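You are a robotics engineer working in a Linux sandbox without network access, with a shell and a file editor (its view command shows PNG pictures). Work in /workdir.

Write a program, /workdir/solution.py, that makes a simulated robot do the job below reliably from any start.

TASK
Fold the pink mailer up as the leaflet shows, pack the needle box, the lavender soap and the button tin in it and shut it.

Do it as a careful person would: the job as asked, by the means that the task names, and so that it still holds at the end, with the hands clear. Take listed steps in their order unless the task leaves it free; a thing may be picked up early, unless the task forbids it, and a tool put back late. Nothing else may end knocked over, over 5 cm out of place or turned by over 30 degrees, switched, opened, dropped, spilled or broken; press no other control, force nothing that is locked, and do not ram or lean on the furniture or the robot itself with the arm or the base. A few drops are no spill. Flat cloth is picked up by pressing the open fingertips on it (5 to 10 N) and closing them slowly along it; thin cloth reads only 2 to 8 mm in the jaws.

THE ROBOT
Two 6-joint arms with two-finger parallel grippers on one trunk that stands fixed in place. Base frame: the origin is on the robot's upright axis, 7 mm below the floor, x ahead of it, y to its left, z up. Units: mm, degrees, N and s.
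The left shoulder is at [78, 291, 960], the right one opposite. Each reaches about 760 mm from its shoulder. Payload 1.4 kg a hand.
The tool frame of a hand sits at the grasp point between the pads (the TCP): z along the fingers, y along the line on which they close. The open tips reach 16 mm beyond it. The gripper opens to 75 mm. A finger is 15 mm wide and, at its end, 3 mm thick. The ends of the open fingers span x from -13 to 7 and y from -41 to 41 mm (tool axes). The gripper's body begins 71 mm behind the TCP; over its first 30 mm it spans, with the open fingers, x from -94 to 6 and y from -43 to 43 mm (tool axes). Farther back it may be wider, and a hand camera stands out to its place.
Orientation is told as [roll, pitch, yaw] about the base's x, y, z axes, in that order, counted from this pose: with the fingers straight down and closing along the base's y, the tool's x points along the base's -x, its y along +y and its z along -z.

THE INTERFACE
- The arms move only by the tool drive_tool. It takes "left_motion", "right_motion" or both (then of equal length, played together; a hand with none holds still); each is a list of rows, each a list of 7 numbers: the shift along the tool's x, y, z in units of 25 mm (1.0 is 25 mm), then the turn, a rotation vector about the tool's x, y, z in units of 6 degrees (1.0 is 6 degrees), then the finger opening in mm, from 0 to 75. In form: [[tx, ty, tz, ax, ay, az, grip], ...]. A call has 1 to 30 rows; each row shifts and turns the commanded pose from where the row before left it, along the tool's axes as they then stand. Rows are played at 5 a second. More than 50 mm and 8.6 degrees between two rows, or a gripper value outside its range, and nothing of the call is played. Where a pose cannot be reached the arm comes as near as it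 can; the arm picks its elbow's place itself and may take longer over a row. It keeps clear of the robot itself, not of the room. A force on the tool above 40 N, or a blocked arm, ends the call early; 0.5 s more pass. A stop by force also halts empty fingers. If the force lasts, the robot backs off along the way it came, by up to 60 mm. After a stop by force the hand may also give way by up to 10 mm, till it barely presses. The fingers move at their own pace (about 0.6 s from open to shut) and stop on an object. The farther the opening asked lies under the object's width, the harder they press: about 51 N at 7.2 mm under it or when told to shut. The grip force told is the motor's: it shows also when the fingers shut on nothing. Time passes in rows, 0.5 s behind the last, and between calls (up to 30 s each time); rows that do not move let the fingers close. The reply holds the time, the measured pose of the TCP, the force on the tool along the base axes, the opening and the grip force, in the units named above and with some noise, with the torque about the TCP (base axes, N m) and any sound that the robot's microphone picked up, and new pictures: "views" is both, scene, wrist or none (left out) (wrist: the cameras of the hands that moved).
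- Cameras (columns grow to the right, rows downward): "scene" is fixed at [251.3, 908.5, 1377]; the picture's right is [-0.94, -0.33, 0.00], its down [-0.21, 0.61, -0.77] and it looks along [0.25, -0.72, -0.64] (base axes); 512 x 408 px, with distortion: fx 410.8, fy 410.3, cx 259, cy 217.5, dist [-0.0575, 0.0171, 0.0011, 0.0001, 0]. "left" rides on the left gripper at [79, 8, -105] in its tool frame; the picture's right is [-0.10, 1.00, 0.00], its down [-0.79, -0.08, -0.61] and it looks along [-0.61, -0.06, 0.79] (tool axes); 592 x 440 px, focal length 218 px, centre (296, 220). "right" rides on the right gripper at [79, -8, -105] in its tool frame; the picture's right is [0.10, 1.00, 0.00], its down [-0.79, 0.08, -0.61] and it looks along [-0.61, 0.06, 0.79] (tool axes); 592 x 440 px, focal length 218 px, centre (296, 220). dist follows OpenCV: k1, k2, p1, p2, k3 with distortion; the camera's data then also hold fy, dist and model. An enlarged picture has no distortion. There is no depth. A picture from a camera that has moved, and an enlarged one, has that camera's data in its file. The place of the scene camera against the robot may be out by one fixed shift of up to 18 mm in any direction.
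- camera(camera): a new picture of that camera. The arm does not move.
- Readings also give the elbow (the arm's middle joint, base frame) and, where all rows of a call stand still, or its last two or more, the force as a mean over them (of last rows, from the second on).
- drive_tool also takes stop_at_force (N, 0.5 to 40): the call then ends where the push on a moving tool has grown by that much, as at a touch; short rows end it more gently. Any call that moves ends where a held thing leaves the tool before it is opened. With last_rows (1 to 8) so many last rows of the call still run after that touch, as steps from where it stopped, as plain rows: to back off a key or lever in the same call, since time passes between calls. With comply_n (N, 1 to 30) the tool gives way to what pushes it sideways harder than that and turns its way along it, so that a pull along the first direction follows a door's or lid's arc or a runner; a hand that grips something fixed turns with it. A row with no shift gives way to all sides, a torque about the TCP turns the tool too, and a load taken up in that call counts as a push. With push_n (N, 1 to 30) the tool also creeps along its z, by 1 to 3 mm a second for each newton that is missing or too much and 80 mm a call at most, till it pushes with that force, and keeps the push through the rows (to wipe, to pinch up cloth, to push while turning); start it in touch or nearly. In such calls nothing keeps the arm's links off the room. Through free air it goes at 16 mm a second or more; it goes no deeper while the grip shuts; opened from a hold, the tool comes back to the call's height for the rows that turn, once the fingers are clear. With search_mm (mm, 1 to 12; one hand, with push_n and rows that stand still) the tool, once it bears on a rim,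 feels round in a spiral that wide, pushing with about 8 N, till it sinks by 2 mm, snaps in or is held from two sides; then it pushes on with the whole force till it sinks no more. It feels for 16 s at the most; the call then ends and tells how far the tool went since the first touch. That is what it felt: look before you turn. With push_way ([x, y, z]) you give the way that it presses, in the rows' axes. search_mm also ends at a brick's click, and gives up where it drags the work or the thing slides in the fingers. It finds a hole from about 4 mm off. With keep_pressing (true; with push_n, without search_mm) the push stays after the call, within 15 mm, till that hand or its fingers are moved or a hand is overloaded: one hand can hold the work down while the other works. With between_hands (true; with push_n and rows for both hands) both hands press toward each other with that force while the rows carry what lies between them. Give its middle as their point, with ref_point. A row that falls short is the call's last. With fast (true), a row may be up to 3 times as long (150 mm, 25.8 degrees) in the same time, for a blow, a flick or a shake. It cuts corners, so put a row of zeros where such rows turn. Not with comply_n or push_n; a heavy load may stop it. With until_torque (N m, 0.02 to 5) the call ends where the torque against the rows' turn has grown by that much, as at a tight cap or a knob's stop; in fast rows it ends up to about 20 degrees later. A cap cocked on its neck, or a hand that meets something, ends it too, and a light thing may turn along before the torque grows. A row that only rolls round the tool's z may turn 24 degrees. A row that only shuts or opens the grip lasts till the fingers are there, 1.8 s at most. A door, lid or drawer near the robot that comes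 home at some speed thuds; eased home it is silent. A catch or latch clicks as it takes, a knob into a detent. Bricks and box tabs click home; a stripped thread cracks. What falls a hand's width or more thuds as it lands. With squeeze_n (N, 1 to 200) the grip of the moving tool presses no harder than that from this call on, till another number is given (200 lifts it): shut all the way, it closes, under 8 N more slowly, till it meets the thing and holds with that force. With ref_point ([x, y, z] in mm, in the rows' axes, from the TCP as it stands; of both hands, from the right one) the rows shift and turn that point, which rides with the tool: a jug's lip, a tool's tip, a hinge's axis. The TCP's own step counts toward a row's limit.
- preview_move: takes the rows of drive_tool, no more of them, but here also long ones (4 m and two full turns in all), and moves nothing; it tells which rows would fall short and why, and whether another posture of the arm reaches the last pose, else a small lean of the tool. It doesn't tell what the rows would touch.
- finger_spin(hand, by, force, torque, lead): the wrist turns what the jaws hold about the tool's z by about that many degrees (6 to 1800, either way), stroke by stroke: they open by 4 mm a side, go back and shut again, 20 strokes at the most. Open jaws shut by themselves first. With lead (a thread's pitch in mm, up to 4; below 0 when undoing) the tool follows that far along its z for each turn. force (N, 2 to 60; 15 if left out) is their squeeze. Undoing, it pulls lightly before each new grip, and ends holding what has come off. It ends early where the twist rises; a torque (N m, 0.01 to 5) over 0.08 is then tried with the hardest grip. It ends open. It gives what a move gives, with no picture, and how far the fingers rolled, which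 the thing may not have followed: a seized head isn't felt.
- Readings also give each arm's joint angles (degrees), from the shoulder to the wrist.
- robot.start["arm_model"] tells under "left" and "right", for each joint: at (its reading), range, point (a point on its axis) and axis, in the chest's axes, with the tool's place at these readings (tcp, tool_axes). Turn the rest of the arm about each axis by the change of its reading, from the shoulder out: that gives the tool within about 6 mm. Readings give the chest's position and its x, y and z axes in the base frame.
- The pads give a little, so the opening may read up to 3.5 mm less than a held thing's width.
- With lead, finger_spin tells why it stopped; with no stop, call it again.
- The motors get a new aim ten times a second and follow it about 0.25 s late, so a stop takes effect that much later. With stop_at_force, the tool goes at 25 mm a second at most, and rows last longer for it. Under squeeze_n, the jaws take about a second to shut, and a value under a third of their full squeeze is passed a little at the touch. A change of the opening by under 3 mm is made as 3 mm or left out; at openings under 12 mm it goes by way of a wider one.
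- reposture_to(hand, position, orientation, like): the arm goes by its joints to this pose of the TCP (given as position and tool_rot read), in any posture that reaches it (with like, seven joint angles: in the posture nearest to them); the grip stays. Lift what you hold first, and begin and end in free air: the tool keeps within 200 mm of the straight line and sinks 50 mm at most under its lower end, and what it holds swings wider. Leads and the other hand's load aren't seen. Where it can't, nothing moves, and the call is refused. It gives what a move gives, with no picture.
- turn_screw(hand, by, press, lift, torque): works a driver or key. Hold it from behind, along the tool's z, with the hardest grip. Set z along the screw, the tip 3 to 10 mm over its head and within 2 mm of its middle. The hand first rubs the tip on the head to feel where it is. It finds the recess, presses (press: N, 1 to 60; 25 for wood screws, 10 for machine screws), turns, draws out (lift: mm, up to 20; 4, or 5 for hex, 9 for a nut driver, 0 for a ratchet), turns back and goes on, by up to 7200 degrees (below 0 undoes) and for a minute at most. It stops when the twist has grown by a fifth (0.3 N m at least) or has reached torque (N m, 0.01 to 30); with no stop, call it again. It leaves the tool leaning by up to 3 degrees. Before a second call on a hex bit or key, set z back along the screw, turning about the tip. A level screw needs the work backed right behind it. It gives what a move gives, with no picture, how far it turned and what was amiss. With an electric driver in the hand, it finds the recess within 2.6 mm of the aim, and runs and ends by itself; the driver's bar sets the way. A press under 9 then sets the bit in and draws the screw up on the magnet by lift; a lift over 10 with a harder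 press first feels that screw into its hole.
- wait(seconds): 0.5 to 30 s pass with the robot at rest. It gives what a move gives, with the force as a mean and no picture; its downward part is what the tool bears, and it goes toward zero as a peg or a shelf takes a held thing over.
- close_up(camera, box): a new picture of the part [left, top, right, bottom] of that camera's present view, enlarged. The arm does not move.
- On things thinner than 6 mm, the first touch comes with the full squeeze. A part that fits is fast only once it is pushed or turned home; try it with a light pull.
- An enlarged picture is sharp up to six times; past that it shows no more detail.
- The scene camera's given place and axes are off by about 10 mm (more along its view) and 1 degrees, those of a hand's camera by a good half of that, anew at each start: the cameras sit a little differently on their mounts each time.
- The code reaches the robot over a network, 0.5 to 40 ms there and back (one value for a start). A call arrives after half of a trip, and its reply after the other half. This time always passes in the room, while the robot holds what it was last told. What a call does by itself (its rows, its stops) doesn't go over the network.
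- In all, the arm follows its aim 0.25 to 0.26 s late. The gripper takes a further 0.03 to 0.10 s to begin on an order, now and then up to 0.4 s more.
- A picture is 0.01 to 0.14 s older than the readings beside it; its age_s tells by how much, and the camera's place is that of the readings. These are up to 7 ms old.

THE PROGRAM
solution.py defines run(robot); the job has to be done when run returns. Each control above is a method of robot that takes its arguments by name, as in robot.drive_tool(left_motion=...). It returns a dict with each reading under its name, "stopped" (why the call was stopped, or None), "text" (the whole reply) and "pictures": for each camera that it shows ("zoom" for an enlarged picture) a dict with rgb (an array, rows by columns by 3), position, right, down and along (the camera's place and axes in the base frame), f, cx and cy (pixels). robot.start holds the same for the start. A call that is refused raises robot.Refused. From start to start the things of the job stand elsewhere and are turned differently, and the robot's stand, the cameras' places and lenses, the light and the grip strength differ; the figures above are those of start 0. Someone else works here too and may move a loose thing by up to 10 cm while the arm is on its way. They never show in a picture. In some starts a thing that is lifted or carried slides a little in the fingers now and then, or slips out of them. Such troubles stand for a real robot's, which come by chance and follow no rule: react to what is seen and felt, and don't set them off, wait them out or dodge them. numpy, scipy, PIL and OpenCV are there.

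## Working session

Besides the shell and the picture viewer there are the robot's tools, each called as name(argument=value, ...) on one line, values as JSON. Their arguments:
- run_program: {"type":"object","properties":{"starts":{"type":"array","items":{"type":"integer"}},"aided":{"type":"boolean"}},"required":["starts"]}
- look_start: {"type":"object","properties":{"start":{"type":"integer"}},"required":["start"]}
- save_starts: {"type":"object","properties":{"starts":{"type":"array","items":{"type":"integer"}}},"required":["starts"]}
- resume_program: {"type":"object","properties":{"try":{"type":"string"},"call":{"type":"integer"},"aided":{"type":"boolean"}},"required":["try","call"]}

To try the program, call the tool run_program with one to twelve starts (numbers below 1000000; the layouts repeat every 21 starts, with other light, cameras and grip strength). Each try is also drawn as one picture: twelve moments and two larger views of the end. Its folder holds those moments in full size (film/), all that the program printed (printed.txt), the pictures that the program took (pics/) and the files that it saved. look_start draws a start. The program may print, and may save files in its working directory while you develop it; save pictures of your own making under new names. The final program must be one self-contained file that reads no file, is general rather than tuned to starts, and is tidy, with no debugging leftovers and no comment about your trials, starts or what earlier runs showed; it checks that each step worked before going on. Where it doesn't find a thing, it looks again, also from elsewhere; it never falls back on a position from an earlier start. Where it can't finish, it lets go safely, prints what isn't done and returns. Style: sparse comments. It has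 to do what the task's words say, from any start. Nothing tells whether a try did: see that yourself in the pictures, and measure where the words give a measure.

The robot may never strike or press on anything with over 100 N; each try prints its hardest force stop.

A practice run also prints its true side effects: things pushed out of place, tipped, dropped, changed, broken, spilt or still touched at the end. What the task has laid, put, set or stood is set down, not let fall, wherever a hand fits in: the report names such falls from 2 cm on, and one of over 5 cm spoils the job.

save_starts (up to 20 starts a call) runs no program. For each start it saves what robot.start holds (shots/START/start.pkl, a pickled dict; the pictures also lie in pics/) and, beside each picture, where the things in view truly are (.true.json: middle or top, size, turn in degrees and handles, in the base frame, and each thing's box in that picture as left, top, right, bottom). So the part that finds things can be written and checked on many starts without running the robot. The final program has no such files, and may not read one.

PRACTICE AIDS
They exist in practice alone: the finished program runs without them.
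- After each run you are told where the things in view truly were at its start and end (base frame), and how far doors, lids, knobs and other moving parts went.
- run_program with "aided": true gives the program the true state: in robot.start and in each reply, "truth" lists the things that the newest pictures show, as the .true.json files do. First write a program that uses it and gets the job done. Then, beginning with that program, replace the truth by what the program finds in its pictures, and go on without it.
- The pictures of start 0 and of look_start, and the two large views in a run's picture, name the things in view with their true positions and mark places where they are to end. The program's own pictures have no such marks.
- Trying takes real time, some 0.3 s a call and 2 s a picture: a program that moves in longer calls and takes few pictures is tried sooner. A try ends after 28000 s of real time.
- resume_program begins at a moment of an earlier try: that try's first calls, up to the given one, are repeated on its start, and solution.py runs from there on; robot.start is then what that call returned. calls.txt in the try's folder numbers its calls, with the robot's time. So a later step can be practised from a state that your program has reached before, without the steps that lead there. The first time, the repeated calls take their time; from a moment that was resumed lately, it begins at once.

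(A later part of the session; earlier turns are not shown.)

```bash
cd /workdir && cat src/30_model.py src/40_vision.py
```

```text
# ---------------------------------------------------------------- the mailer's shape

CARD = 2.8
HALF_LENGTH, HALF_DEPTH, HEIGHT = 98.4, 56.5, 73.0


def both_halves(half):
    return half + [(-u, v) for u, v in reversed(half)]


def cut_blank():
    """The panels of the flat blank, parents first: name -> (parent, point on the crease, its axis, outline)."""
    ear = [(95, 60), (144.5, 60), (148.4, 64), (148.4, 111.7), (123.3, 125.8), (95, 127.5)]
    wing = [(87, 132.7), (98.8, 134.3), (109, 138), (118, 143.2), (130.5, 153.3), (142, 165.4),
            (152.3, 179.5), (152.3, 210.7), (87, 234)]
    panels = {
        'floor': (None, (0, 0), X, both_halves([(98.4, -56.5), (98.4, 56.5)])),
        'front': ('floor', (0, -56.5), -X, both_halves([(4, -119), (9.7, -124), (11.3, -129.3),
                                                        (95, -129.3), (95, -56.5)])),
        'back': ('floor', (0, 56.5), X, both_halves([(95, 56.5), (95, 129.8)])),
        'lid': ('back', (0, 129.8), X, both_halves([(87, 129.8), (87, 239.4)])),
        'tuck': ('lid', (0, 239.4), X, both_halves([(83.3, 239.4), (83.3, 285), (82, 293), (76.5, 301.3),
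                                                    (69.5, 305.9), (61, 307.5)])),
    }
    for s in (-1, 1):
        for name, parent, crease, outline in (
                ('front ear', 'front', 95, [(u, -v) for u, v in reversed(ear)]),
                ('back ear', 'back', 95, ear),
                ('wing', 'lid', 87, wing),
                ('outer', 'floor', 98.4, [(98.4, -58), (171.4, -58), (171.4, 58), (98.4, 58)]),
                ('top', ('outer', s), 171.4, [(171.4, -54), (178.2, -54), (178.2, 54), (171.4, 54)]),
                ('inner', ('top', s), 178.2, [(178.2, -53.7), (251, -50.8), (251, -41), (254.3, -39),
                                              (254.3, -21), (251, -19), (251, 19), (254.3, 21),
                                              (254.3, 39), (251, 41), (251, 50.8), (178.2, 53.7)])):
            panels[name, s] = (parent, (s * crease, 0), -s * Y, [(s * u, v) for u, v in outline[::s]])
    return {name: (parent, vec(*pivot, 0), axis, np.array(outline, float))
            for name, (parent, pivot, axis, outline) in panels.items()}


PANELS = cut_blank()
NAMES = list(PANELS)
CREASES = NAMES[1:]


def side_panels(side):
    return [(name, side) for name in ('outer', 'top', 'inner', 'front ear', 'back ear')]


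def edge_samples(spacing=5.0):
    """Points along the panels' outlines: panel number, place and outward way in the flat blank."""
    samples = []
    for number, (_, _, _, outline) in enumerate(PANELS.values()):
        for a, b in zip(outline, np.roll(outline, -1, 0)):
            count = int(np.linalg.norm(b - a) / spacing)
            along = unit(b - a)
            samples += [(number, *(a + (b - a) * (i + 0.5) / count), 0, along[1], -along[0], 0)
                        for i in range(count)]
    samples = np.array(samples)
    return samples[:, 0].astype(int), samples[:, 1:4], samples[:, 4:]


def panel_chart():
    """The flat blank at 2 px/mm, each panel drawn with its number."""
    chart = np.full((1400, 1400), 255, np.uint8)
    for number, (_, _, _, outline) in enumerate(PANELS.values()):
        cv2.fillPoly(chart, [np.round(outline * 2 + 700).astype(np.int32)], number)
    return chart


EDGE_PANEL, EDGE_POINT, EDGE_OUTWARD = edge_samples()
CHART = panel_chart()
CHART_GAPS = np.array([ndimage.distance_transform_edt(CHART[::2, ::2] != number) for number in range(len(NAMES))],
                      np.float32)
EDGE_NEIGHBOUR = CHART[tuple(((EDGE_POINT + 1.2 * EDGE_OUTWARD) * 2 + 700.5).astype(int).T[1::-1])]
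EDGE_CUT = EDGE_NEIGHBOUR == 255


@functools.lru_cache(64)
def placements(x, y, z, yaw, roll, *angles):
    """For each panel, the turn and the shift that take it from the flat blank to its place."""
    turns = [turn(Z * yaw) @ turn(X * roll)]
    shifts = [vec(x, y, z) + HALF_DEPTH * (turns[0][:, 1] - heading(yaw + 90))]
    for name, angle in zip(CREASES, angles):
        parent, pivot, axis, _ = PANELS[name]
        i, fold = NAMES.index(parent), turn(axis * angle)
        turns.append(turns[i] @ fold)
        shifts.append(shifts[i] + turns[i] @ (pivot - fold @ pivot))
    return np.array(turns), np.array(shifts)


class Mailer:
    """Where the mailer is and how far each crease is folded."""

    def __init__(self, state):
        self.state = np.array(state, float)  # x, y, z, yaw, roll about the front crease, the creases

    @property
    def centre(self):
        return self.state[:3].copy()

    @property
    def table(self):
        return self.state[2] - CARD / 2

    @property
    def yaw(self):
        return self.state[3]

    @property
    def pose(self):
        return self.state[[0, 1, 3]]

    @property
    def axes(self):
        return turn(Z * self.yaw)

    def __getitem__(self, crease):
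        return self.state[5 + CREASES.index(crease)]

    def __setitem__(self, crease, angle):
        self.state[5 + CREASES.index(crease)] = angle

    def folded(self, angles):
        copy = Mailer(self.state)
        for crease, angle in angles.items():
            copy[crease] = angle
        return copy

    def moved(self, x, y, yaw):
        return Mailer([x, y, self.state[2], yaw, *self.state[4:]])

    def rolled(self, side):
        return bool(self['outer', side] > 80 and self['top', side] + self['inner', side] > 165)

    def tipped(self, angle):
        """The mailer with its front wall flat on the table and all the rest raised about that crease."""
        copy = self.folded({'front': angle})
        copy.state[4] = angle
        return copy

    def at(self, u, v, w):
        return self.centre + self.axes @ vec(u, v, w)

    def way(self, u, v, w=0):
        return self.axes @ vec(u, v, w)

    def local(self, point):
        return (point - self.centre) @ self.axes

    def placements(self):
        return placements(*self.state)

    def on(self, panel, u, v, w=0):
        """Where a point of the flat blank is now, and its panel's axes."""
        turns, shifts = self.placements()
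        i = NAMES.index(panel)
        return shifts[i] + turns[i] @ vec(u, v, w), turns[i]

    def cast(self, eye, rays):
        """How far along each ray the card is first met (inf where it is missed)."""
        turns, shifts = self.placements()
        start, way = (eye - shifts)[:, None] @ turns, rays @ turns
        far = -start[..., 2] / (way[..., 2] + 1e-12)
        u, v = (np.clip((start[..., i] + way[..., i] * far) * 2 + 700.5, 0, 1399).astype(int) for i in (0, 1))
        return np.where((far > 0) & (CHART[v, u] == np.arange(len(NAMES))[:, None]), far, np.inf).min(0)

    def distance(self, points, skip=()):
        """How far points are from the card."""
        least = np.full(points.shape[:-1], 86, np.float32)
        for name, gaps, axes, shift in zip(NAMES, CHART_GAPS, *self.placements()):
            if name not in skip:
                height = abs(points @ axes[:, 2] - shift @ axes[:, 2])
                near = height < least
                u, v = np.clip((points[near] - shift) @ axes[:, :2] + 350.5, 0, 699).astype(int).T
                least[near] = np.minimum(least[near], np.hypot(gaps[v, u], height[near]))
        return least - CARD / 2


class Thing:
    """One of the things to pack: its size, its place in the mailer, its colour and where it was last seen."""

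    def __init__(self, name, size, slot, colour):
        self.name, self.size, self.slot, self.colour = name, vec(*size), slot, colour
        self.round = size[0] == size[1]
        self.middle, self.yaw, self.packed = None, 0.0, False
        rim = [heading(angle) for angle in range(0, 360, 15)] if self.round else [X + Y, X - Y, Y - X, -X - Y]
        self.corners = np.vstack([rim + Z, rim - Z]) * self.size / 2

    @property
    def axes(self):
        return turn(Z * self.yaw)


def things_to_pack():
    def green(pink, warm, bright):
        return (pink < -0.38) & (warm > -0.15) & (bright > 3.1)

    def purple(pink, warm, bright):
        return (pink > 0.3) & (pink - 1.5 * warm > 0.32) & (bright > 3.5)

    def blue(pink, warm, bright):
        return (warm < -0.18) & (abs(pink) < 0.25) & (bright - warm > 3.7)

    return [Thing('needle box', (85, 45, 16), (-55.5, 5), green), Thing('lavender soap', (75, 50, 17), (53, 5), purple),
            Thing('button tin', (51, 51, 17), (-2.5, 0), blue)]

# ---------------------------------------------------------------- seeing

class View:
    """A picture with its camera."""

    def __init__(self, picture, rig, arm=None):
        self.arm, self.rig = arm, rig
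        self.rgb = np.asarray(picture['rgb'])
        self.size = vec(self.rgb.shape[1], self.rgb.shape[0])
        self.f = vec(picture['f'], picture.get('fy', picture['f']))
        self.middle = vec(picture['cx'], picture['cy']) - 0.5
        if 'dist' in picture:
            lens = np.array([[self.f[0], 0, self.middle[0]], [0, self.f[1], self.middle[1]], [0, 0, 1]])
            self.rgb = cv2.undistort(self.rgb, lens, np.asarray(picture['dist'], float))
        axes = Rotation.from_matrix(np.array([picture[k] for k in ('right', 'down', 'along')]).T).as_matrix()
        self.told = np.array(picture['position'], float), axes
        self.postures = {each: each.q.copy() for each in rig.arms}
        self.widths = [each.width for each in rig.arms]
        if arm:
            if not hasattr(arm, 'camera'):
                tip, tool = arm.reading
                arm.camera = (self.told[0] - tip) @ tool, tool.T @ axes
            tool = axes @ arm.camera[1].T
            self.postures[arm] = solve(arm.side, self.told[0] - tool @ arm.camera[0], tool)[0]
        red, green, blue = np.moveaxis(np.log(cv2.GaussianBlur(self.rgb.astype(np.float32), (0, 0), 0.8) + 4), 2, 0)
        self.tones = np.dstack([red + blue - 2 * green, red - blue, red])  # pinkness, warmth, brightness
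        self.place()

    def place(self, slip=np.zeros(6)):
        """Work out the camera's true pose; slip is a further small shift and turn of it."""
        if self.arm:
            point, axes, _ = chain(self.arm.side, self.postures[self.arm] + self.arm.offsets)
            self.hand = point + slip[:3], turn(slip[3:]) @ axes
            self.eye = self.hand[0] + self.hand[1] @ (self.arm.camera[0] + self.arm.mount[:3])
            self.axes = self.hand[1] @ turn(self.arm.mount[3:]) @ self.arm.camera[1]
        else:
            mount = self.rig.scene_mount + slip * 0.3
            self.eye, self.axes = self.told[0] + mount[:3], turn(mount[3:]) @ self.told[1]

    def project(self, points):
        seen = (points - self.eye) @ self.axes
        return seen[..., :2] / np.maximum(seen[..., 2:], 1e-3) * self.f + self.middle

    def rays(self, pixels):
        flat = (np.asarray(pixels, float) - self.middle) / self.f
        return np.concatenate([flat, np.ones(flat.shape[:-1] + (1,))], -1) @ self.axes.T

    def ground(self, pixels, height):
        rays = self.rays(pixels)
        return self.eye + rays * (height - self.eye[2]) / np.minimum(rays[..., 2:], -1e-3)

    def within(self, pixels, margin=2):
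        return ((pixels >= margin) & (pixels <= self.size - 1 - margin)).all(-1)

    def sample(self, pixels):
        """The tones at a two-dimensional array of pixels."""
        pixels = np.clip(pixels, -9, 2000).astype(np.float32)
        return cv2.remap(self.tones, pixels[..., 0], pixels[..., 1], cv2.INTER_LINEAR,
                         borderMode=cv2.BORDER_REPLICATE)

    def robot(self):
        """Where the robot's own parts are in the picture."""
        mask = np.zeros(self.rgb.shape[:2], np.uint8)
        for (arm, q), width in zip(self.postures.items(), self.widths):
            own = arm is self.arm
            rims = (balls(arm.side, q + arm.offsets, width)[:, None]
                    + (BALL_RADIUS[:, None, None] + (2 if own else 9)) * (self.axes[:, :2] @ COMPASS[:, ::3]).T)
            for part in np.split(rims, BALL_GROUPS)[:3 if own else None]:
                part = part[(part - self.eye) @ self.axes[:, 2] > 15]
                if len(part):
                    cv2.fillConvexPoly(mask, cv2.convexHull(self.project(part).astype(np.int32)), 1)
        return mask

    def votes(self):
        """For each pixel, whether it speaks for the mailer (1), against it (-1) or neither."""
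        pink, warm, bright = np.moveaxis(self.tones, 2, 0)
        plain = (abs(pink + 0.1) < 0.2) & (warm > -0.1) & (bright > 4.2)
        return (is_pink(self.tones).astype(np.float32) - plain) * (self.robot == 0)

    def clear(self, pixels):
        """Which pixels lie in the picture and are not covered by the robot."""
        columns, rows = np.moveaxis(np.clip(pixels + 0.5, 0, self.size - 1).astype(int), -1, 0)
        return self.within(pixels) & (self.robot[rows, columns] == 0)


def is_pink(tones):
    return (abs(tones[..., 0] - 0.47) < 0.28) & (abs(tones[..., 1] - 0.35) < 0.35) & (tones[..., 2] > 3.8)


def is_wood(tones):
    return (tones[..., 0] < 0.03) & (tones[..., 1] > 0.15) & (tones[..., 2] > 4.4)


def fingertips(view):
    """The pixels of the two open fingers' ends."""
    found = []
    for x, y in view.project(view.hand[0] + (TIP_MARKS - TIP) @ view.hand[1].T).astype(int):
        patch = view.rgb[y - 30:y + 45, x - 36:x + 36].max(2).astype(np.float32)
        patch = cv2.resize(cv2.GaussianBlur(patch, (0, 0), 0.6), None, fx=4, fy=4, interpolation=cv2.INTER_CUBIC)
        dark, light = np.percentile(patch[-60:], 10), np.median(patch[:150])
        labels = ndimage.label(ndimage.binary_opening(patch < (dark + light) / 2, np.ones((7, 7))))[0]
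        if light < dark + 50 or not labels[-1].any():
            return None
        rows, columns = np.nonzero(labels == np.bincount(labels[-1][labels[-1] > 0]).argmax())
        end = rows <= rows.min() + 6
        found.append([(columns[end].mean() + 0.5) / 4 - 0.5 + x - 36, rows.min() / 4 - 0.5 + y - 30])
    return np.array(found)


def visible_rims(view, mailer):
    """The panels' rim points that a picture should show.

    Gives their panels, flat places, pixels, outward normals and px per mm, and whether the pink ends there.
    """
    turns, shifts = mailer.placements()
    creased = abs(turns[:, :, 2] @ turns[:, :, 2].T)[EDGE_PANEL, EDGE_NEIGHBOUR % 255] < 0.9
    turns, shifts = turns[EDGE_PANEL], shifts[EDGE_PANEL]
    points = shifts + np.einsum('nij,nj->ni', turns, EDGE_POINT)
    outward, face, sight = np.einsum('nij,nj->ni', turns, EDGE_OUTWARD), turns[:, :, 2], view.eye - points
    near, depth = np.sign((sight * face).sum(1, keepdims=True)) * CARD / 2, -sight @ view.axes[:, 2]
    pixels, scale = view.project(points + face * near), view.f[0] / np.maximum(depth, 1)
    normal = near * np.cross(np.cross(face, outward), sight) @ view.axes[:, :2]
    normal /= np.linalg.norm(normal, axis=1, keepdims=True) + 1e-9
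    use = np.nonzero((depth > 30) & view.clear(pixels) & (EDGE_CUT | creased))[0]
    use = use[mailer.cast(view.eye, view.rays(pixels[use])) > depth[use] + (face * near)[use] @ view.axes[:, 2] - 1.5]
    beside = pixels[use] + normal[use] * np.maximum(4 * scale[use, None], 3)
    ends = (EDGE_CUT & (CARD * scale * (sight * outward).sum(1) > depth))[use] | np.isinf(mailer.cast(view.eye, view.rays(beside)))
    return EDGE_PANEL[use], (EDGE_POINT + Z * near)[use], pixels[use], normal[use], scale[use], ends


def match_edges(view, mailer, reach):
    """Pair rim points with edges up to reach mm away: panels, flat places, pixels, normals; and the panels of all."""
    panels, flat, pixels, normal, scale, ends = visible_rims(view, mailer)
    if not len(panels):
        return panels, flat, pixels, normal, panels
    span = np.clip(reach * scale, 2, 70)
    steps = np.arange(-int(span.max()) - 3, int(span.max()) + 4)
    line = pixels[:, None] + normal[:, None] * steps[:, None]
    tones = view.sample(line)
    (pink, _, bright), card = np.moveaxis(tones, 2, 0), is_pink(tones)
    change = np.where(ends[:, None], pink[:, :-2] - pink[:, 2:], abs(bright[:, :-2] - bright[:, 2:]) * (reach < 7))
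    before, here, after = change[:, :-2], change[:, 1:-1], change[:, 2:]
    bare = (np.minimum(pink[:, 3:-1], pink[:, 4:]) < 0.22) & (bright[:, 4:] > bright[:, :-4] - 0.6)
    edge = ((here > 0.07) & (here >= before) & (here > after) & card[:, :-4] & view.clear(line)[:, 4:]
            & np.where(ends[:, None], bare, card[:, 4:]))
    away = np.where(edge, abs(steps[2:-2]), np.inf)
    hit = away.min(1) <= span
    best = hit, away.argmin(1)[hit]
    offset = steps[best[1] + 2] + (after - before)[best] / (2 * (2 * here - before - after)[best])
    return panels[hit], flat[hit], pixels[hit] + normal[hit] * offset[:, None], normal[hit], panels


def edge_errors(view, placements, match):
    panel, flat, found, normal, _ = match
    points = placements[1][panel] + np.einsum('nij,nj->ni', placements[0][panel], flat)
    return ((view.project(points) - found) * normal).sum(1) * min(1, 500 / view.f[0])


def improve(errors, values, prior, spread, tolerance):
    """Robust Gauss-Newton steps on pixel errors, held to a prior; returns the values and their spread."""
    free = np.nonzero(spread)[0]
    base = errors(values)
    slope = np.stack([errors(values + 0.02 * np.eye(len(values))[i]) - base for i in free], 1) / 0.02
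    hold, step = np.diag(spread[free] ** -2.0), np.zeros(len(free))
    for _ in range(5):
        weight = 0.25 / (tolerance ** 2 + (base + slope @ step) ** 2)
        normal = slope.T @ (slope * weight[:, None]) + hold
        step = np.linalg.solve(normal, hold @ (prior - values)[free] - slope.T @ (base * weight))
    values, spread = values.copy(), spread.copy()
    values[free] += step
    spread[free] = np.sqrt(np.diag(np.linalg.inv(normal)))
    errors(values)
    return values, spread


def table_grid(height, cell):
    x, y = np.meshgrid(np.arange(0, 1000, cell), np.arange(-750, 850, cell), indexing='ij')
    return np.dstack([x, y, np.full(x.shape, height)]).astype(float)


def find_blank(views, height, cell=8):
    """Search the whole table for the flat blank; returns it and the share of it that was seen."""
    grid = table_grid(height, cell)
    votes = np.zeros(grid.shape[:2], np.float32)
    for view in views:
        pixels = view.project(grid)
        tones = view.sample(pixels)
        votes += view.within(pixels) * (is_pink(tones).astype(np.float32) - is_wood(tones))
    half = 330 // cell
    votes = np.pad(np.clip(votes, -1, 1), half)
    around = np.dstack(np.meshgrid(*[np.arange(-half, half + 1) * cell] * 2, indexing='ij'))
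    best = (-np.inf, None)
    for yaw in range(-270, 90, 3):
        spot = np.clip(around @ turn(Z * yaw)[:2, :2] * 2 + 700, 0, 1399).astype(int)
        shape = CHART[spot[..., 1], spot[..., 0]] < 255
        pattern = 2.0 * shape - ndimage.binary_dilation(shape, iterations=3)
        _, score, _, (j, i) = cv2.minMaxLoc(cv2.matchTemplate(votes, pattern.astype(np.float32), cv2.TM_CCORR))
        if score / abs(pattern).sum() > best[0]:
            best = score / abs(pattern).sum(), Mailer([*grid[i, j], yaw, 0] + [0] * len(CREASES))
    return best[1], best[0]


def calibrate(rig, views, blank):
    """Fit the joints' offsets, the cameras' mounts and the flat blank's place to pictures of the blank."""
    marks = {}
    for arm in rig.arms:
        own = [view for view in views if view.arm is arm]
        seen = [tips for tips in map(fingertips, own) if tips is not None]
        if not seen:
            raise Trouble(f'the {arm.side} camera does not show its fingertips')
        marks[own[0]] = np.median(seen, 0)

    def apply(values):
        blank.state[:4], rig.scene_mount = values[:4], values[4:10]
        for arm, part in zip(rig.arms, values[10:].reshape(2, 2, 6)):
            arm.offsets, arm.mount = part
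        for view in views:
            view.place()

    def errors(values):
        apply(values)
        placements = blank.placements()
        tips = [(view.project(view.hand[0] + (TIP_MARKS - TIP) @ view.hand[1].T) - pixels).ravel()
                for view, pixels in marks.items()]
        return np.concatenate(tips * 150 + [edge_errors(view, placements, match) for view, match in zip(views, matches)])

    prior = np.r_[blank.state[:4], np.zeros(30)]
    spread = np.r_[30, 30, 12, 5, [12] * 3, [1] * 3, ([0.6] * 3 + [1.2] * 2 + [2] + [4] * 3 + [0.5] * 3) * 2] / 3
    values = prior
    for reach in (0, 40, 40, 25, 25, 15, 10, 6, 6):
        matches = [match_edges(view, blank, reach) for view in views] if reach else []
        values = improve(errors, values, prior, spread, max(reach / 5, 1.5))[0]
    return np.median(abs(errors(values)[1200:])), sum(len(m[0]) for m in matches) / sum(len(m[4]) for m in matches)


# ---------------------------------------------------------------- following the mailer

def cover(views, mailer):
    """The mm2 of pink that a state of the mailer accounts for in some pictures, less those that it wrongly hides."""
    turns, shifts = mailer.placements()
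    outlines = [shift + panel[3] @ axes[:, :2].T for panel, axes, shift in zip(PANELS.values(), turns, shifts)]
    corners, ends = np.vstack(outlines), np.cumsum([len(outline) for outline in outlines[:-1]])
    score = -300 * max(mailer.table - 2 - corners[:, 2].min(), 0)
    for view in views:
        mask = np.zeros(view.votes.shape, np.uint8)
        for outline in np.split(np.clip(view.project(corners) * 8, -3e4, 3e4).astype(np.int32), ends):
            cv2.fillPoly(mask, [outline], 1, shift=3)
        score += (cv2.mean(view.votes, mask)[0] * cv2.countNonZero(mask)
                  * (np.linalg.norm(view.eye - mailer.at(0, 0, 50)) / view.f[0]) ** 2)
    return score


def rims(views, mailer):
    """For each panel, how many points of its rim are found in some pictures, and how many are missed."""
    found, missed = np.zeros((2, len(NAMES)))
    for view in views:
        panels, _, pixels, _, due = match_edges(view, mailer, 3)
        spacing = 4 * view.f[0] / np.linalg.norm(view.eye - mailer.centre)
        np.add.at(found, panels, 1 / np.maximum(1 - distance.cdist(pixels, pixels) / spacing, 0).sum(1))
        missed += np.bincount(due, minlength=len(NAMES)) - np.bincount(panels, minlength=len(NAMES))
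    return found, missed


def agreement(views, mailer):
    found, missed = rims(views, mailer)
    return cover(views, mailer) + 25 * found.sum() - 15 * missed.sum()


def slid(views, mailer):
    """The mailer in the nearby pose in which it covers the most pink."""
    for step in 40, 20, 10, 5:
        moves = np.vstack([0 * Z, np.eye(3), -np.eye(3)]) * [step, step, step / 3]
        while best := np.argmax([cover(views, mailer.moved(*mailer.pose + move)) - 30 * step * move.any() for move in moves]):
            mailer = mailer.moved(*mailer.pose + moves[best])
    return mailer


def swung(views, mailer, crease, doubt):
    """The mailer with one crease at the angle that agrees best with some pictures."""
    changes = [change for change in range(-180, 181, 5) if -60 < mailer[crease] + change < 135 or not change]
    shapes = [mailer.folded({crease: mailer[crease] + change}) for change in changes]
    return shapes[np.argmax([agreement(views, shape) - doubt * abs(change) ** 0.5 for shape, change in zip(shapes, changes)])]


def fitted(views, mailer, spread):
    """The mailer fitted to the rims in some pictures, given how far each crease may be off."""
    size, slips = len(mailer.state), np.ones((len(views), 6))

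    def errors(values):
        for i, slip in enumerate(values[size:].reshape(-1, 6)):
            if (slip != slips[i]).any():
                slips[i] = slip
                views[i].place(slip)
        return np.concatenate([[], *[edge_errors(view, placements(*values[:size]), match) for view, match in zip(views, matches)]])

    values = prior = np.r_[mailer.state, np.zeros(slips.size)]
    spread, matches = np.r_[10, 10, 0, 5, 0, spread, ([1.3] * 3 + [0.3] * 3) * len(views)], []
    errors(values)
    for reach in 14, 9, 6, 4, 3:
        matches = [match_edges(view, Mailer(values[:size]), reach) for view in views]
        values = improve(errors, values, prior, spread, max(reach / 5, 0.8))[0]
    return Mailer(values[:size])


def follow(views, mailer, expected):
    """The mailer's state in some pictures, taken after a step that should have set some creases to new angles."""
    fits = []
    for shape in [mailer.folded(expected), mailer][:1 + bool(expected)]:
        spread = {crease: 7 if crease in expected else 3 if abs(shape[crease]) > 4 else 0.7 for crease in CREASES}
        for side in -1, 1:
            spread['top', side] = min(spread['top', side], 1)
            spread.update(dict.fromkeys(side_panels(side) * shape.rolled(side), 0))
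        shape = slid(views, shape)
        for doubted in [], expected, CREASES:
            found, missed = rims(views, shape)
            for crease in (crease for crease in doubted if spread[crease] and 'top' not in crease):
                if doubted is expected or missed[NAMES.index(crease)] > 2 + found[NAMES.index(crease)] / 2:
                    shape = swung(views, shape, crease, 30 if crease in expected else 80)
            shape = fitted(views, shape, list(spread.values()))
        fits.append((agreement(views, shape) - 200 * len(fits), shape, *map(sum, rims(views, shape))))
    _, shape, found, missed = max(fits, key=lambda fit: fit[0])
    return shape, found / (found + missed + 10)
```

```bash
cd /workdir && cat src/42_table.py src/45_plan.py src/50_survey.py
```

```text
# ---------------------------------------------------------------- the table and the things on it

CELL, BOARD = 4, 8.0
COMPASS = np.array([heading(angle)[:2] for angle in range(0, 360, 15)]).T


def box_distance(points, middle, half, axes=np.eye(3)):
    return np.linalg.norm(np.maximum(abs((points - middle) @ axes) - half, 0), axis=-1)


def cells(points):
    return tuple(np.moveaxis(np.clip((points[..., :2] + [0, 750]) / CELL + 0.5, 0, [249, 399]).astype(int), -1, 0))


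class Table:
    """The table top: where it ends, where the low board lies on it and where anything tall stands."""

    def __init__(self, views, blank, things):
        self.height, self.things = blank.table, things
        grid, shades = table_grid(self.height, CELL), []
        for view in views:
            pixels = view.project(grid)
            tones, clear = view.sample(pixels), view.clear(pixels)
            if (clear & is_wood(tones)).sum() > 2000:
                tones -= np.median(tones[clear & is_wood(tones)], 0)
                shades.append(np.ma.array(tones[..., :2], mask=np.dstack([~clear | (tones[..., 2] < -0.7)] * 2)))
        pink, warm = np.moveaxis(cv2.medianBlur(np.ma.median(np.ma.stack(shades), 0).filled(1), 5), 2, 0)
        wood, covered = (abs(pink) < 0.06) & (abs(warm - 0.05) < 0.12), blank.distance(grid) < 12
        middle = (grid[..., 0] < 480) & (abs(grid[..., 1] - 150) < 400) & ~covered
        self.offset, self.inward = front_edge(grid[middle], wood[middle])
        top = self.inland(grid) > 12
        near = np.zeros_like(top)
        for thing in things:
            thing.middle = brightest_spot(thing, views, grid[top & (grid[..., 0] < 800)] + (BOARD + 9) * Z)
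            near |= np.linalg.norm(grid - thing.middle, axis=2) < 125
        taken = ndimage.binary_opening(top & ~wood & ~covered, iterations=4)
        self.low, self.tall = (CELL * ndimage.distance_transform_edt(~chart) - 2 for chart in (
            taken, ndimage.binary_opening(taken & ~near & (grid[..., 0] > 600), iterations=4)))

    def inland(self, points):
        return points @ self.inward - self.offset

    def room(self, points):
        """How far points are from everything on the table but the mailer."""
        index = cells(points)
        gaps = np.hypot(self.low[index], np.maximum(points[..., 2] - self.height - BOARD, 0))
        for thing in self.things:
            if not thing.packed:
                gaps = np.minimum(gaps, box_distance(points, thing.middle, thing.size / 2, thing.axes))
        return np.minimum(gaps, self.tall[index])

    def lack(self, mailer, poses):
        """By how many mm the mailer would lack room, or a stand for its floor, in each of some poses."""
        def placed(points):
            return points @ np.swapaxes(spin(Z, poses[..., 2]), -1, -2) + poses[..., None, :] * [1, 1, 0]

        turns, shifts = (each[EDGE_PANEL[::5]] for each in mailer.moved(0, 0, 0).placements())
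        outline = shifts + np.einsum('nij,nj->ni', turns, EDGE_POINT[::5])
        feet = np.array([(u, v, 0) for u in (-80, 80) for v in (-50, 50)])
        return np.maximum(15 - self.room(placed(outline)).min(-1), 20 - self.inland(placed(feet)).min(-1))


def front_edge(spots, wood):
    """The line that best parts the wood from what lies before it: its offset and the way across it."""
    lines = []
    for way in map(heading, range(-35, 36)):
        counts, marks = np.histogram(spots @ way, 200, (-200, 600), weights=2.0 * wood - 1)
        lines += zip(np.cumsum(counts), marks[1:], itertools.repeat(way))
    return min(lines, key=lambda line: line[0])[1:]


def brightest_spot(thing, views, spots):
    """Of some spots, the one round which a thing's colour is seen the most."""
    votes = np.zeros((250, 400))
    for view in views:
        pixels = view.project(spots)
        seen = view.within(pixels)
        columns, rows = pixels[seen].round().astype(int).T
        votes[cells(spots[seen])] += thing.colour(*view.tones[rows, columns].T)
    return spots[ndimage.gaussian_filter(votes, 5)[cells(spots)].argmax()]


def outline_of(thing, view, within):
    """How far the patch of a thing's colour near its last place reaches in each direction of a picture."""
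    mask = cv2.morphologyEx(thing.colour(*np.moveaxis(view.tones, 2, 0)).astype(np.uint8), cv2.MORPH_CLOSE, np.ones((5, 5)))
    best = 0.45, None
    for contour in cv2.findContours(mask, cv2.RETR_EXTERNAL, cv2.CHAIN_APPROX_SIMPLE)[0]:
        pixels = cv2.convexHull(contour)[:, 0]
        ground = view.ground(pixels, thing.middle[2])
        share = cv2.contourArea(ground[:, :2].astype(np.float32)) / thing.size[:2].prod()
        if best[0] < share < 2.2 and np.linalg.norm(ground.mean(0) - thing.middle) < within and view.within(pixels).all():
            best = share, (pixels @ COMPASS).max(0) + 1.6
    return best[1]


def locate(thing, views, within):
    """Fit a thing's place to the pictures that show it whole and near its last place; returns whether any did."""
    def fit(outlines, spread):
        def errors(values):
            corners = values[:3] + thing.corners @ turn(Z * values[3]).T
            return np.concatenate([(view.project(corners) @ COMPASS).max(0) - reach for view, reach in outlines])

        view, reach = outlines[0]
        fits = [np.r_[view.ground(COMPASS @ reach / 12, thing.middle[2]), yaw] for yaw in range(0, 180, 15)]
        values = prior = min(fits, key=lambda each: abs(errors(each)).sum())
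        for _ in range(4):
            values = improve(errors, values, prior, vec(30, 30, spread, 0 if thing.round else 30), 1.0)[0]
        return values, np.std(errors(values)) < 1 + view.f[0] / np.linalg.norm(values[:3] - view.eye)

    outlines = [(view, outline_of(thing, view, within)) for view in views]
    outlines = [each for each in outlines if each[1] is not None and fit([each], 0)[1]]
    if outlines:
        values = fit(outlines, 1.5)[0]
        thing.middle, thing.yaw = values[:3], values[3]
    return bool(outlines)

# ---------------------------------------------------------------- keeping clear

def hand_balls():
    """Balls that fill the shut hand: place from the fingertips, radius, finger (-1, 0, 1) and room wanted."""
    balls = []
    for finger in (-1, 1):
        for back, radius, across in ((3, 1.5, [0]), (6, 1.7, [-1]), (9, 2, [-2]), (13, 2.4, [-11, -4, 3]),
                                     (18, 2.8, [-18, -7, 3]), (25, 3.5, [-26, -12, 2]), (34, 5, [-34, -17, 1]),
                                     (45, 7, [-42, -22, -1]), (58, 10, [-58, -32, -4]), (73, 12, [-79, -42, -5])):
            balls += [(x, finger * radius, -back, radius, finger, min(back * 0.2 - 0.5, 10)) for x in across]
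    balls += [(x, y, -92, 14, 0, 10) for x in (-80, -55, -30, -5) for y in (-29, 0, 29)]
    balls += [(-42, 0, -back, 32, 0, 12) for back in (125, 155)]
    balls += [(x, 0, -128, 10, 0, 10) for x in (10, 30, 50)] + [(84, 0, -131, 23, 0, 10)]
    return np.array(balls, float)


def all_attitudes():
    leans = [turn(heading(around) * tilt) for tilt in range(0, 101, 10)
             for around in np.linspace(0, 360, max(4 * round(6.4 * sin(tilt) + 0.45), 1), endpoint=False)]
    return (np.array(leans)[:, None] @ DOWN @ spin(Z, np.arange(0, 360, 15))).reshape(-1, 3, 3)


def pinching(normal, play=(0,)):
    """Attitudes that close along a way, give or take some degrees of tilt."""
    first = np.roll(attitude(normal, Z + 0.001 * X), -1, 1)
    both = np.array([first, first @ spin(Z, 180)])
    return (both[:, None, None] @ spin(Y, np.arange(0, 360, 5))[:, None] @ spin(X, vec(*play))).reshape(-1, 3, 3)


HAND, PALM_EDGE = hand_balls(), vec(8, 0, -87)
BALL_RADIUS = np.r_[HAND[:, 3], 34, 40, 54, 52, 50, 48, 47, 47, 42, 42, 42, 50]
BALL_ROOM = np.r_[HAND[:, 5], [14] * 12]
BALL_GROUPS = [24, 48, 62, 66, 68, 74]  # finger, finger, palm, camera, wrist, forearm, upper arm
BULKY, COARSE = BALL_RADIUS > 6, (BALL_RADIUS > 11) | (BALL_RADIUS < 1.6)
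ATTITUDES = all_attitudes()
PLATE = vec(60, 0, 873), vec(125, 425, 22)


def balls(side, q, grip):
    tip, axes, joints = chain(side, q)
    hand = tip[..., None, :] + (HAND[:, :3] + np.outer(HAND[:, 4], Y) * grip / 2) @ np.swapaxes(axes, -1, -2)
    (shoulder, _), (elbow, across), (cuff, _), (wrist, motor) = joints[1:5]
    crook = elbow + 0.06 * (cuff - elbow) + 0.22 * np.cross(cuff - elbow, across)
    links = [wrist, wrist + 64 * motor, *np.linspace(crook, cuff, 6), *np.linspace(shoulder, elbow, 5)[1:]]
    return np.concatenate([hand, np.stack(links, -2)], -2)


def leaning(side, q, push):
    """The posture to command for a push: the robot keeps that one, too, clear of itself."""
    return q + np.degrees(torques(side, q, push) / STIFFNESS) * (1 + GEAR_LOSS)


def sweep(arm, path):
    """The arm's balls along a path, as it goes and as it is commanded."""
    postures = []
    for point in (point for point in path if 'alone' not in point):
        for q in point['q'], leaning(arm.side, point['q'], point.get('push', 0 * Z)):
            if not postures or span(np.array(postures), q).min() > 4:
                postures.append(q)
    return list(balls(arm.side, np.array(postures), 20))


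def jostling(points, others):
    """By how many mm an arm's balls are too near to the robot's plate or to the other arm's."""
    points, radius = points[..., COARSE, :], BALL_RADIUS[COARSE]
    gaps = box_distance(points, *PLATE) + 6
    for other in others:
        apart = distance.cdist(other[COARSE], points.reshape(-1, 3)) - radius[:, None]
        gaps = np.minimum(gaps, apart.min(0).reshape(gaps.shape))
    return (20 + radius - gaps).max(-1) * 1.5


class Planner:
    """Finds postures and paths that keep the hands clear of the mailer, the table's things and each other."""

    def __init__(self, rig, table):
        self.rig, self.table = rig, table
        self.chance = np.random.default_rng(0)

    def body(self, arm):
        return [balls(arm.side, solve(arm.side, *pose)[0], arm.grip) for pose in (arm.aim, arm.command)]

    def crowding(self, arm, q, grip, shapes, others, touch=(), least=0):
        """By how many mm each posture lacks the room it wants."""
        points = balls(arm.side, q, grip)
        gaps = np.minimum(points[..., 2] - self.table.height + 2, self.table.room(points))
        for shape in shapes:
            gaps = np.minimum(gaps, shape.distance(points, touch))
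            if touch:
                gaps[..., BULKY] = np.minimum(gaps[..., BULKY], shape.distance(points[..., BULKY, :]) + 8)
        gaps[..., 0] -= arm.load
        return np.maximum((np.maximum(BALL_ROOM, least) + BALL_RADIUS - gaps).max(-1), jostling(points, others))

    def hindrance(self, arm, q, grip, point, others):
        """The cost of some postures at a stroke's point, from the room they lack and from how far they yield."""
        shapes = [] if 'hug' in point else [point['shape'], *point.get('later', ())]
        lack = self.crowding(arm, q + arm.offsets, grip, shapes, others, point.get('touch', ()), point.get('room', 0))
        cost = np.zeros(len(q))
        fair = lack < 14
        if 'push' in point and fair.any():
            command = leaning(arm.side, q[fair], point['push'])
            lack[fair] = np.maximum(lack[fair], jostling(balls(arm.side, command, grip), others))
            over = np.maximum(np.maximum(JOINT_LOW - command, command - JOINT_HIGH) + 2, 0).sum(1)
            cost[fair] = (span(command, q[fair]) / 8) ** 2 + over ** 2
        return cost + np.maximum(lack, 0) ** 2 / 2

    def stroke(self, arm, points, others=(), limit=90):
        """Choose the hand's attitude at each point of a stroke; returns its cost and its waypoints.

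        A point names at (a place, or a function of the attitudes) and the mailer's shape by then. It may
        name the attitudes allowed (options), a cost of them (wish) and the panels that the fingers may touch.
        """
        layers, grip = [], 0
        for point in points:
            grip = point.get('grip', grip)
            axes = point.get('options', point['shape'].axes @ ATTITUDES)
            cost = point.get('wish', lambda _: 0)(axes) + np.zeros(len(axes))
            axes, cost = axes[cost < 25], cost[cost < 25]
            at = point['at'](axes) if callable(point['at']) else np.tile(point['at'], (len(axes), 1))
            q, slack = arm.joints_for(at, axes)
            cost += point.get('toll', 0) + 3 / np.maximum(slack - 2, 0.1) + (q[:, 4] / 75) ** 8 + ('wary' in point) * beyond(-slack, -9, 2.5)
            borne = (at[:, 2] > self.table.height + 5) | (self.table.inland(at) > 15)
            at, axes, q, cost = (values[borne & (slack > 3.5)] for values in (at, axes, q, cost))
            before = np.zeros(len(q), int)
            if layers:
                _, last_axes, last_q, last_cost, _ = layers[-1]
                last_axes = point.get('turned', np.eye(3)) @ last_axes
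                change = 12 * point.get('steady', 1) * (3 - axes.reshape(-1, 9) @ last_axes.reshape(-1, 9).T)
                change += last_cost + 99 * (abs(q[:, 5:] - last_q[:, 5]) > point.get('roll', 70))
                before, cost = change.argmin(1), cost + change.min(1)
            order, enough = np.argsort(cost), limit
            for first in range(0, len(order), 100):
                batch = order[first:first + 100]
                if cost[batch[0]] < enough:
                    cost[batch] += self.hindrance(arm, q[batch], grip, point, () if 'alone' in point else others)
                    enough = min(enough, cost[batch].min() + (0.01 if point is points[-1] else 20))
            if not (cost < enough).any():
                return np.inf, None
            layers.append([values[cost < enough] for values in (at, axes, q + arm.offsets, cost, before)])
        path, index = [], layers[-1][3].argmin()
        for point, (at, axes, q, _, before) in zip(points[::-1], layers[::-1]):
            path.insert(0, dict(point, at=at[index], axes=axes[index], q=q[index]))
            index = before[index]
        return layers[-1][3].min(), path

    def route(self, arm, goal, mailer, grip=None):
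        """Waypoints through free air from the arm's aim to a posture."""
        ends, others = np.array([solve(arm.side, *arm.aim)[0], goal]), self.body(self.rig.other(arm))
        grip = arm.grip if grip is None else grip
        tight = self.crowding(arm, ends, grip, [mailer], others, least=10)

        def free(a, b):
            q = np.linspace(a, b, int(span(a, b).max() / 1.6) + 2)
            allowed = np.maximum((tight + 1 - span(q[..., None, :], ends) / 2).max(-1), -3) + leeway
            return (self.crowding(arm, q, grip, [mailer], others, least=10) <= allowed).all(0)

        for leeway in 0, 7:
            stops, trail = [ends[0]], self.connect(arm.side, ends, free)
            if trail:
                break
        else:
            raise Trouble('a hand finds no free way')
        while trail:
            reached = max(i for i, stop in enumerate(trail) if i == 0 or free(stops[-1], stop))
            stops, trail = stops + [trail[reached]], trail[reached + 1:]
        postures = np.vstack([np.linspace(a, b, int(span(a, b) / 6.5) + 2)[1:] for a, b in zip(stops, stops[1:])])
        tips, tools, _ = chain(arm.side, postures)
        steps = np.clip(tips[:, 2] - self.table.height, 6, 22 if arm.load else 45)
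        return ([dict(grip=grip, rows=4)] * int(abs(grip - arm.grip) > 10)
                + [dict(at=at, axes=axes, step=step, push=0 * Z, grip=grip) for at, axes, step in zip(tips, tools, steps)])

    def connect(self, side, ends, free):
        """Grow a tree of free moves from each end till they meet; returns the postures after the first."""
        trees = [[[end]] for end in ends]
        for growth in range(45):
            tips = [np.array([branch[-1] for branch in tree]) for tree in trees]
            gaps = span(tips[0][:, None], tips[1])
            lengths = gaps + span(tips[0], ends[0])[:, None] + span(tips[1], ends[1])
            order = np.argsort(lengths if growth < 2 else gaps * self.chance.uniform(0.4, 1, gaps.shape), axis=None)
            for first in range(0, min(len(order), 60 if growth < 2 else 6), 6):
                near, far = np.unravel_index(order[first:first + 6], gaps.shape)
                for i in np.nonzero(free(tips[0][near], tips[1][far]))[0]:
                    return trees[0][near[i]][1:] + trees[1][far[i]][::-1]
            for tree, nodes in zip(trees, tips):
                parents, grown = self.sprouts(nodes, ends) if growth else sidesteps(side, nodes[0])
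                tree += [tree[parents[i]] + [grown[i]] for i in np.nonzero(free(nodes[parents], grown))[0][:10]]
        return None

    def sprouts(self, nodes, ends):
        lures = ends.mean(0) + [0, -15, 0, 0, 0, 0] + self.chance.normal(0, [25, 20, 25, 35, 35, 45], (25, 6))
        lures = np.clip(lures, np.maximum(JOINT_LOW + 6, [-180, -180, 35, -180, -180, -180]), JOINT_HIGH - 6)
        parents = span(lures[:, None], nodes).argmin(1)
        share = self.chance.uniform(4, 22, 25) / span(lures, nodes[parents])
        return parents, nodes[parents] + (lures - nodes[parents]) * np.minimum(share, 1)[:, None]


def sidesteps(side, q):
    """A posture, and those with the hand drawn back, raised or shifted from it without being turned."""
    tip, axes, _ = chain(side, q)
    shifts = [0 * Z, -50 * axes[:, 2], -100 * axes[:, 2], 45 * Z, 100 * Z,
              *[90 * heading(angle) + 20 * Z for angle in range(90, 271, 45)]]
    postures, slack = solve(side, tip + np.array(shifts), np.tile(axes, (len(shifts), 1, 1)))
    postures = postures[slack >= min(slack[0], 5)]
    return np.zeros(len(postures), int), postures


def span(a, b):
    """The length of a move between two postures, in weighted degrees."""
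    return np.linalg.norm((a - b) * [1.3, 1.2, 1.1, 0.9, 0.9, 0.9], axis=-1)


# ---------------------------------------------------------------- getting to know the place

USUAL_TABLE = 742.0
EYE, GAZE = vec(81, 0, -121), vec(-0.4, 0, 0.92)
PARKED = {'left': vec(25, 5, 95, 70, 0, 0), 'right': vec(-25, 5, 95, 70, 0, 0)}


def by_joints(arm, q):
    """Waypoints from the arm's aim to a posture, straight in its joints."""
    start = solve(arm.side, *arm.aim)[0]
    count = int(abs((q - start) * [2, 2, 2, 1.2, 1.2, 1]).max() / 5.5) + 2
    return [dict(zip(('at', 'axes'), chain(arm.side, each)[:2]), step=40) for each in np.linspace(start, q, count)[1:]]


def lookouts(arm, target, count):
    """Postures, as unlike as can be, from which the hand's camera looks down on a target."""
    swing = np.clip(bearing(target - SHOULDER[arm.side]), -45, 45)
    q = np.random.default_rng(0).uniform([swing - 45, -10, 40, 0, -40, -95], [swing + 45, 60, 125, 82, 40, 95], (30000, 6))
    tip, axes, joints = chain(arm.side, q)
    eye, gaze = tip + axes @ EYE, axes @ GAZE
    safe = ((gaze[:, 2] < -0.6) & (abs(tip[:, 2] - target[2] - 215) < 85) & (eye[:, 2] - target[2] > 200)
            & (abs(np.stack([tip, eye])[..., 0] - 385) < 155).all(0) & (joints[4][0][:, 0] < 540)
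            & (tip[:, 1] * np.sign(SHOULDER[arm.side][1]) > -120))
    miss = np.linalg.norm(eye + gaze * (target[2] - eye[:, 2:]) / gaze[:, 2:] - target, axis=1)[safe]
    found = q[safe][np.argsort(np.maximum(miss, 90), kind='stable')[:120]]
    chosen = [found[0]]
    while len(chosen) < count:
        gaps = np.linalg.norm((found[:, None] - chosen) * [1.5, 1.5, 1, 1, 1, 0.5], axis=2)
        chosen.append(found[gaps.min(1).argmax()])
    return sorted(chosen, key=lambda each: each[5])


def tour(rig, arm, postures):
    """Take a picture from each of some postures, learning on the way how the joints lag."""
    views, ways, errors = [], [], []
    for q in postures:
        rig.move(arm, *by_joints(arm, q), dict(rows=2))
        ways.append(arm.way)
        errors.append(arm.joints_for(*arm.aim)[0] - arm.q)
        views.append(rig.view(arm))
    arm.lag += (np.array(ways) * errors).sum(0) / (len(ways) + 3)
    arm.sag += np.sum(errors, 0) / (len(ways) + 5)
    rig.move(arm, *by_joints(arm, PARKED[arm.side]))
    return views


def survey(rig, blank, things, count):
    """Calibrate both arms and all cameras on the flat blank, and chart the table round it."""
    views = [rig.view()]
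    for arm in rig.arms:
        views += tour(rig, arm, lookouts(arm, blank.at(0, 60, 0), count))
    postures = [arm.joints_for(*arm.aim)[0] for arm in rig.arms]
    print('   calibrate %.2f %.2f' % calibrate(rig, views, blank))  # DEBUG
    for arm, q in zip(rig.arms, postures):
        arm.aim = chain(arm.side, q + arm.offsets)[:2]
    Table(views, blank, things)
    for x, y in np.median([thing.middle[:2] for thing in things], 0), (500, -100), (400, -400), (450, 450):
        arm = rig.left if y > 200 else rig.right
        views += tour(rig, arm, lookouts(arm, vec(x, y, blank.table), 3))
        table = Table(views, blank, things)
        if all([locate(thing, views[2 * count + 1:], 60) for thing in things]):
            table.views = views  # DEBUG
            return table
    raise Trouble('not all three things are to be seen')
```

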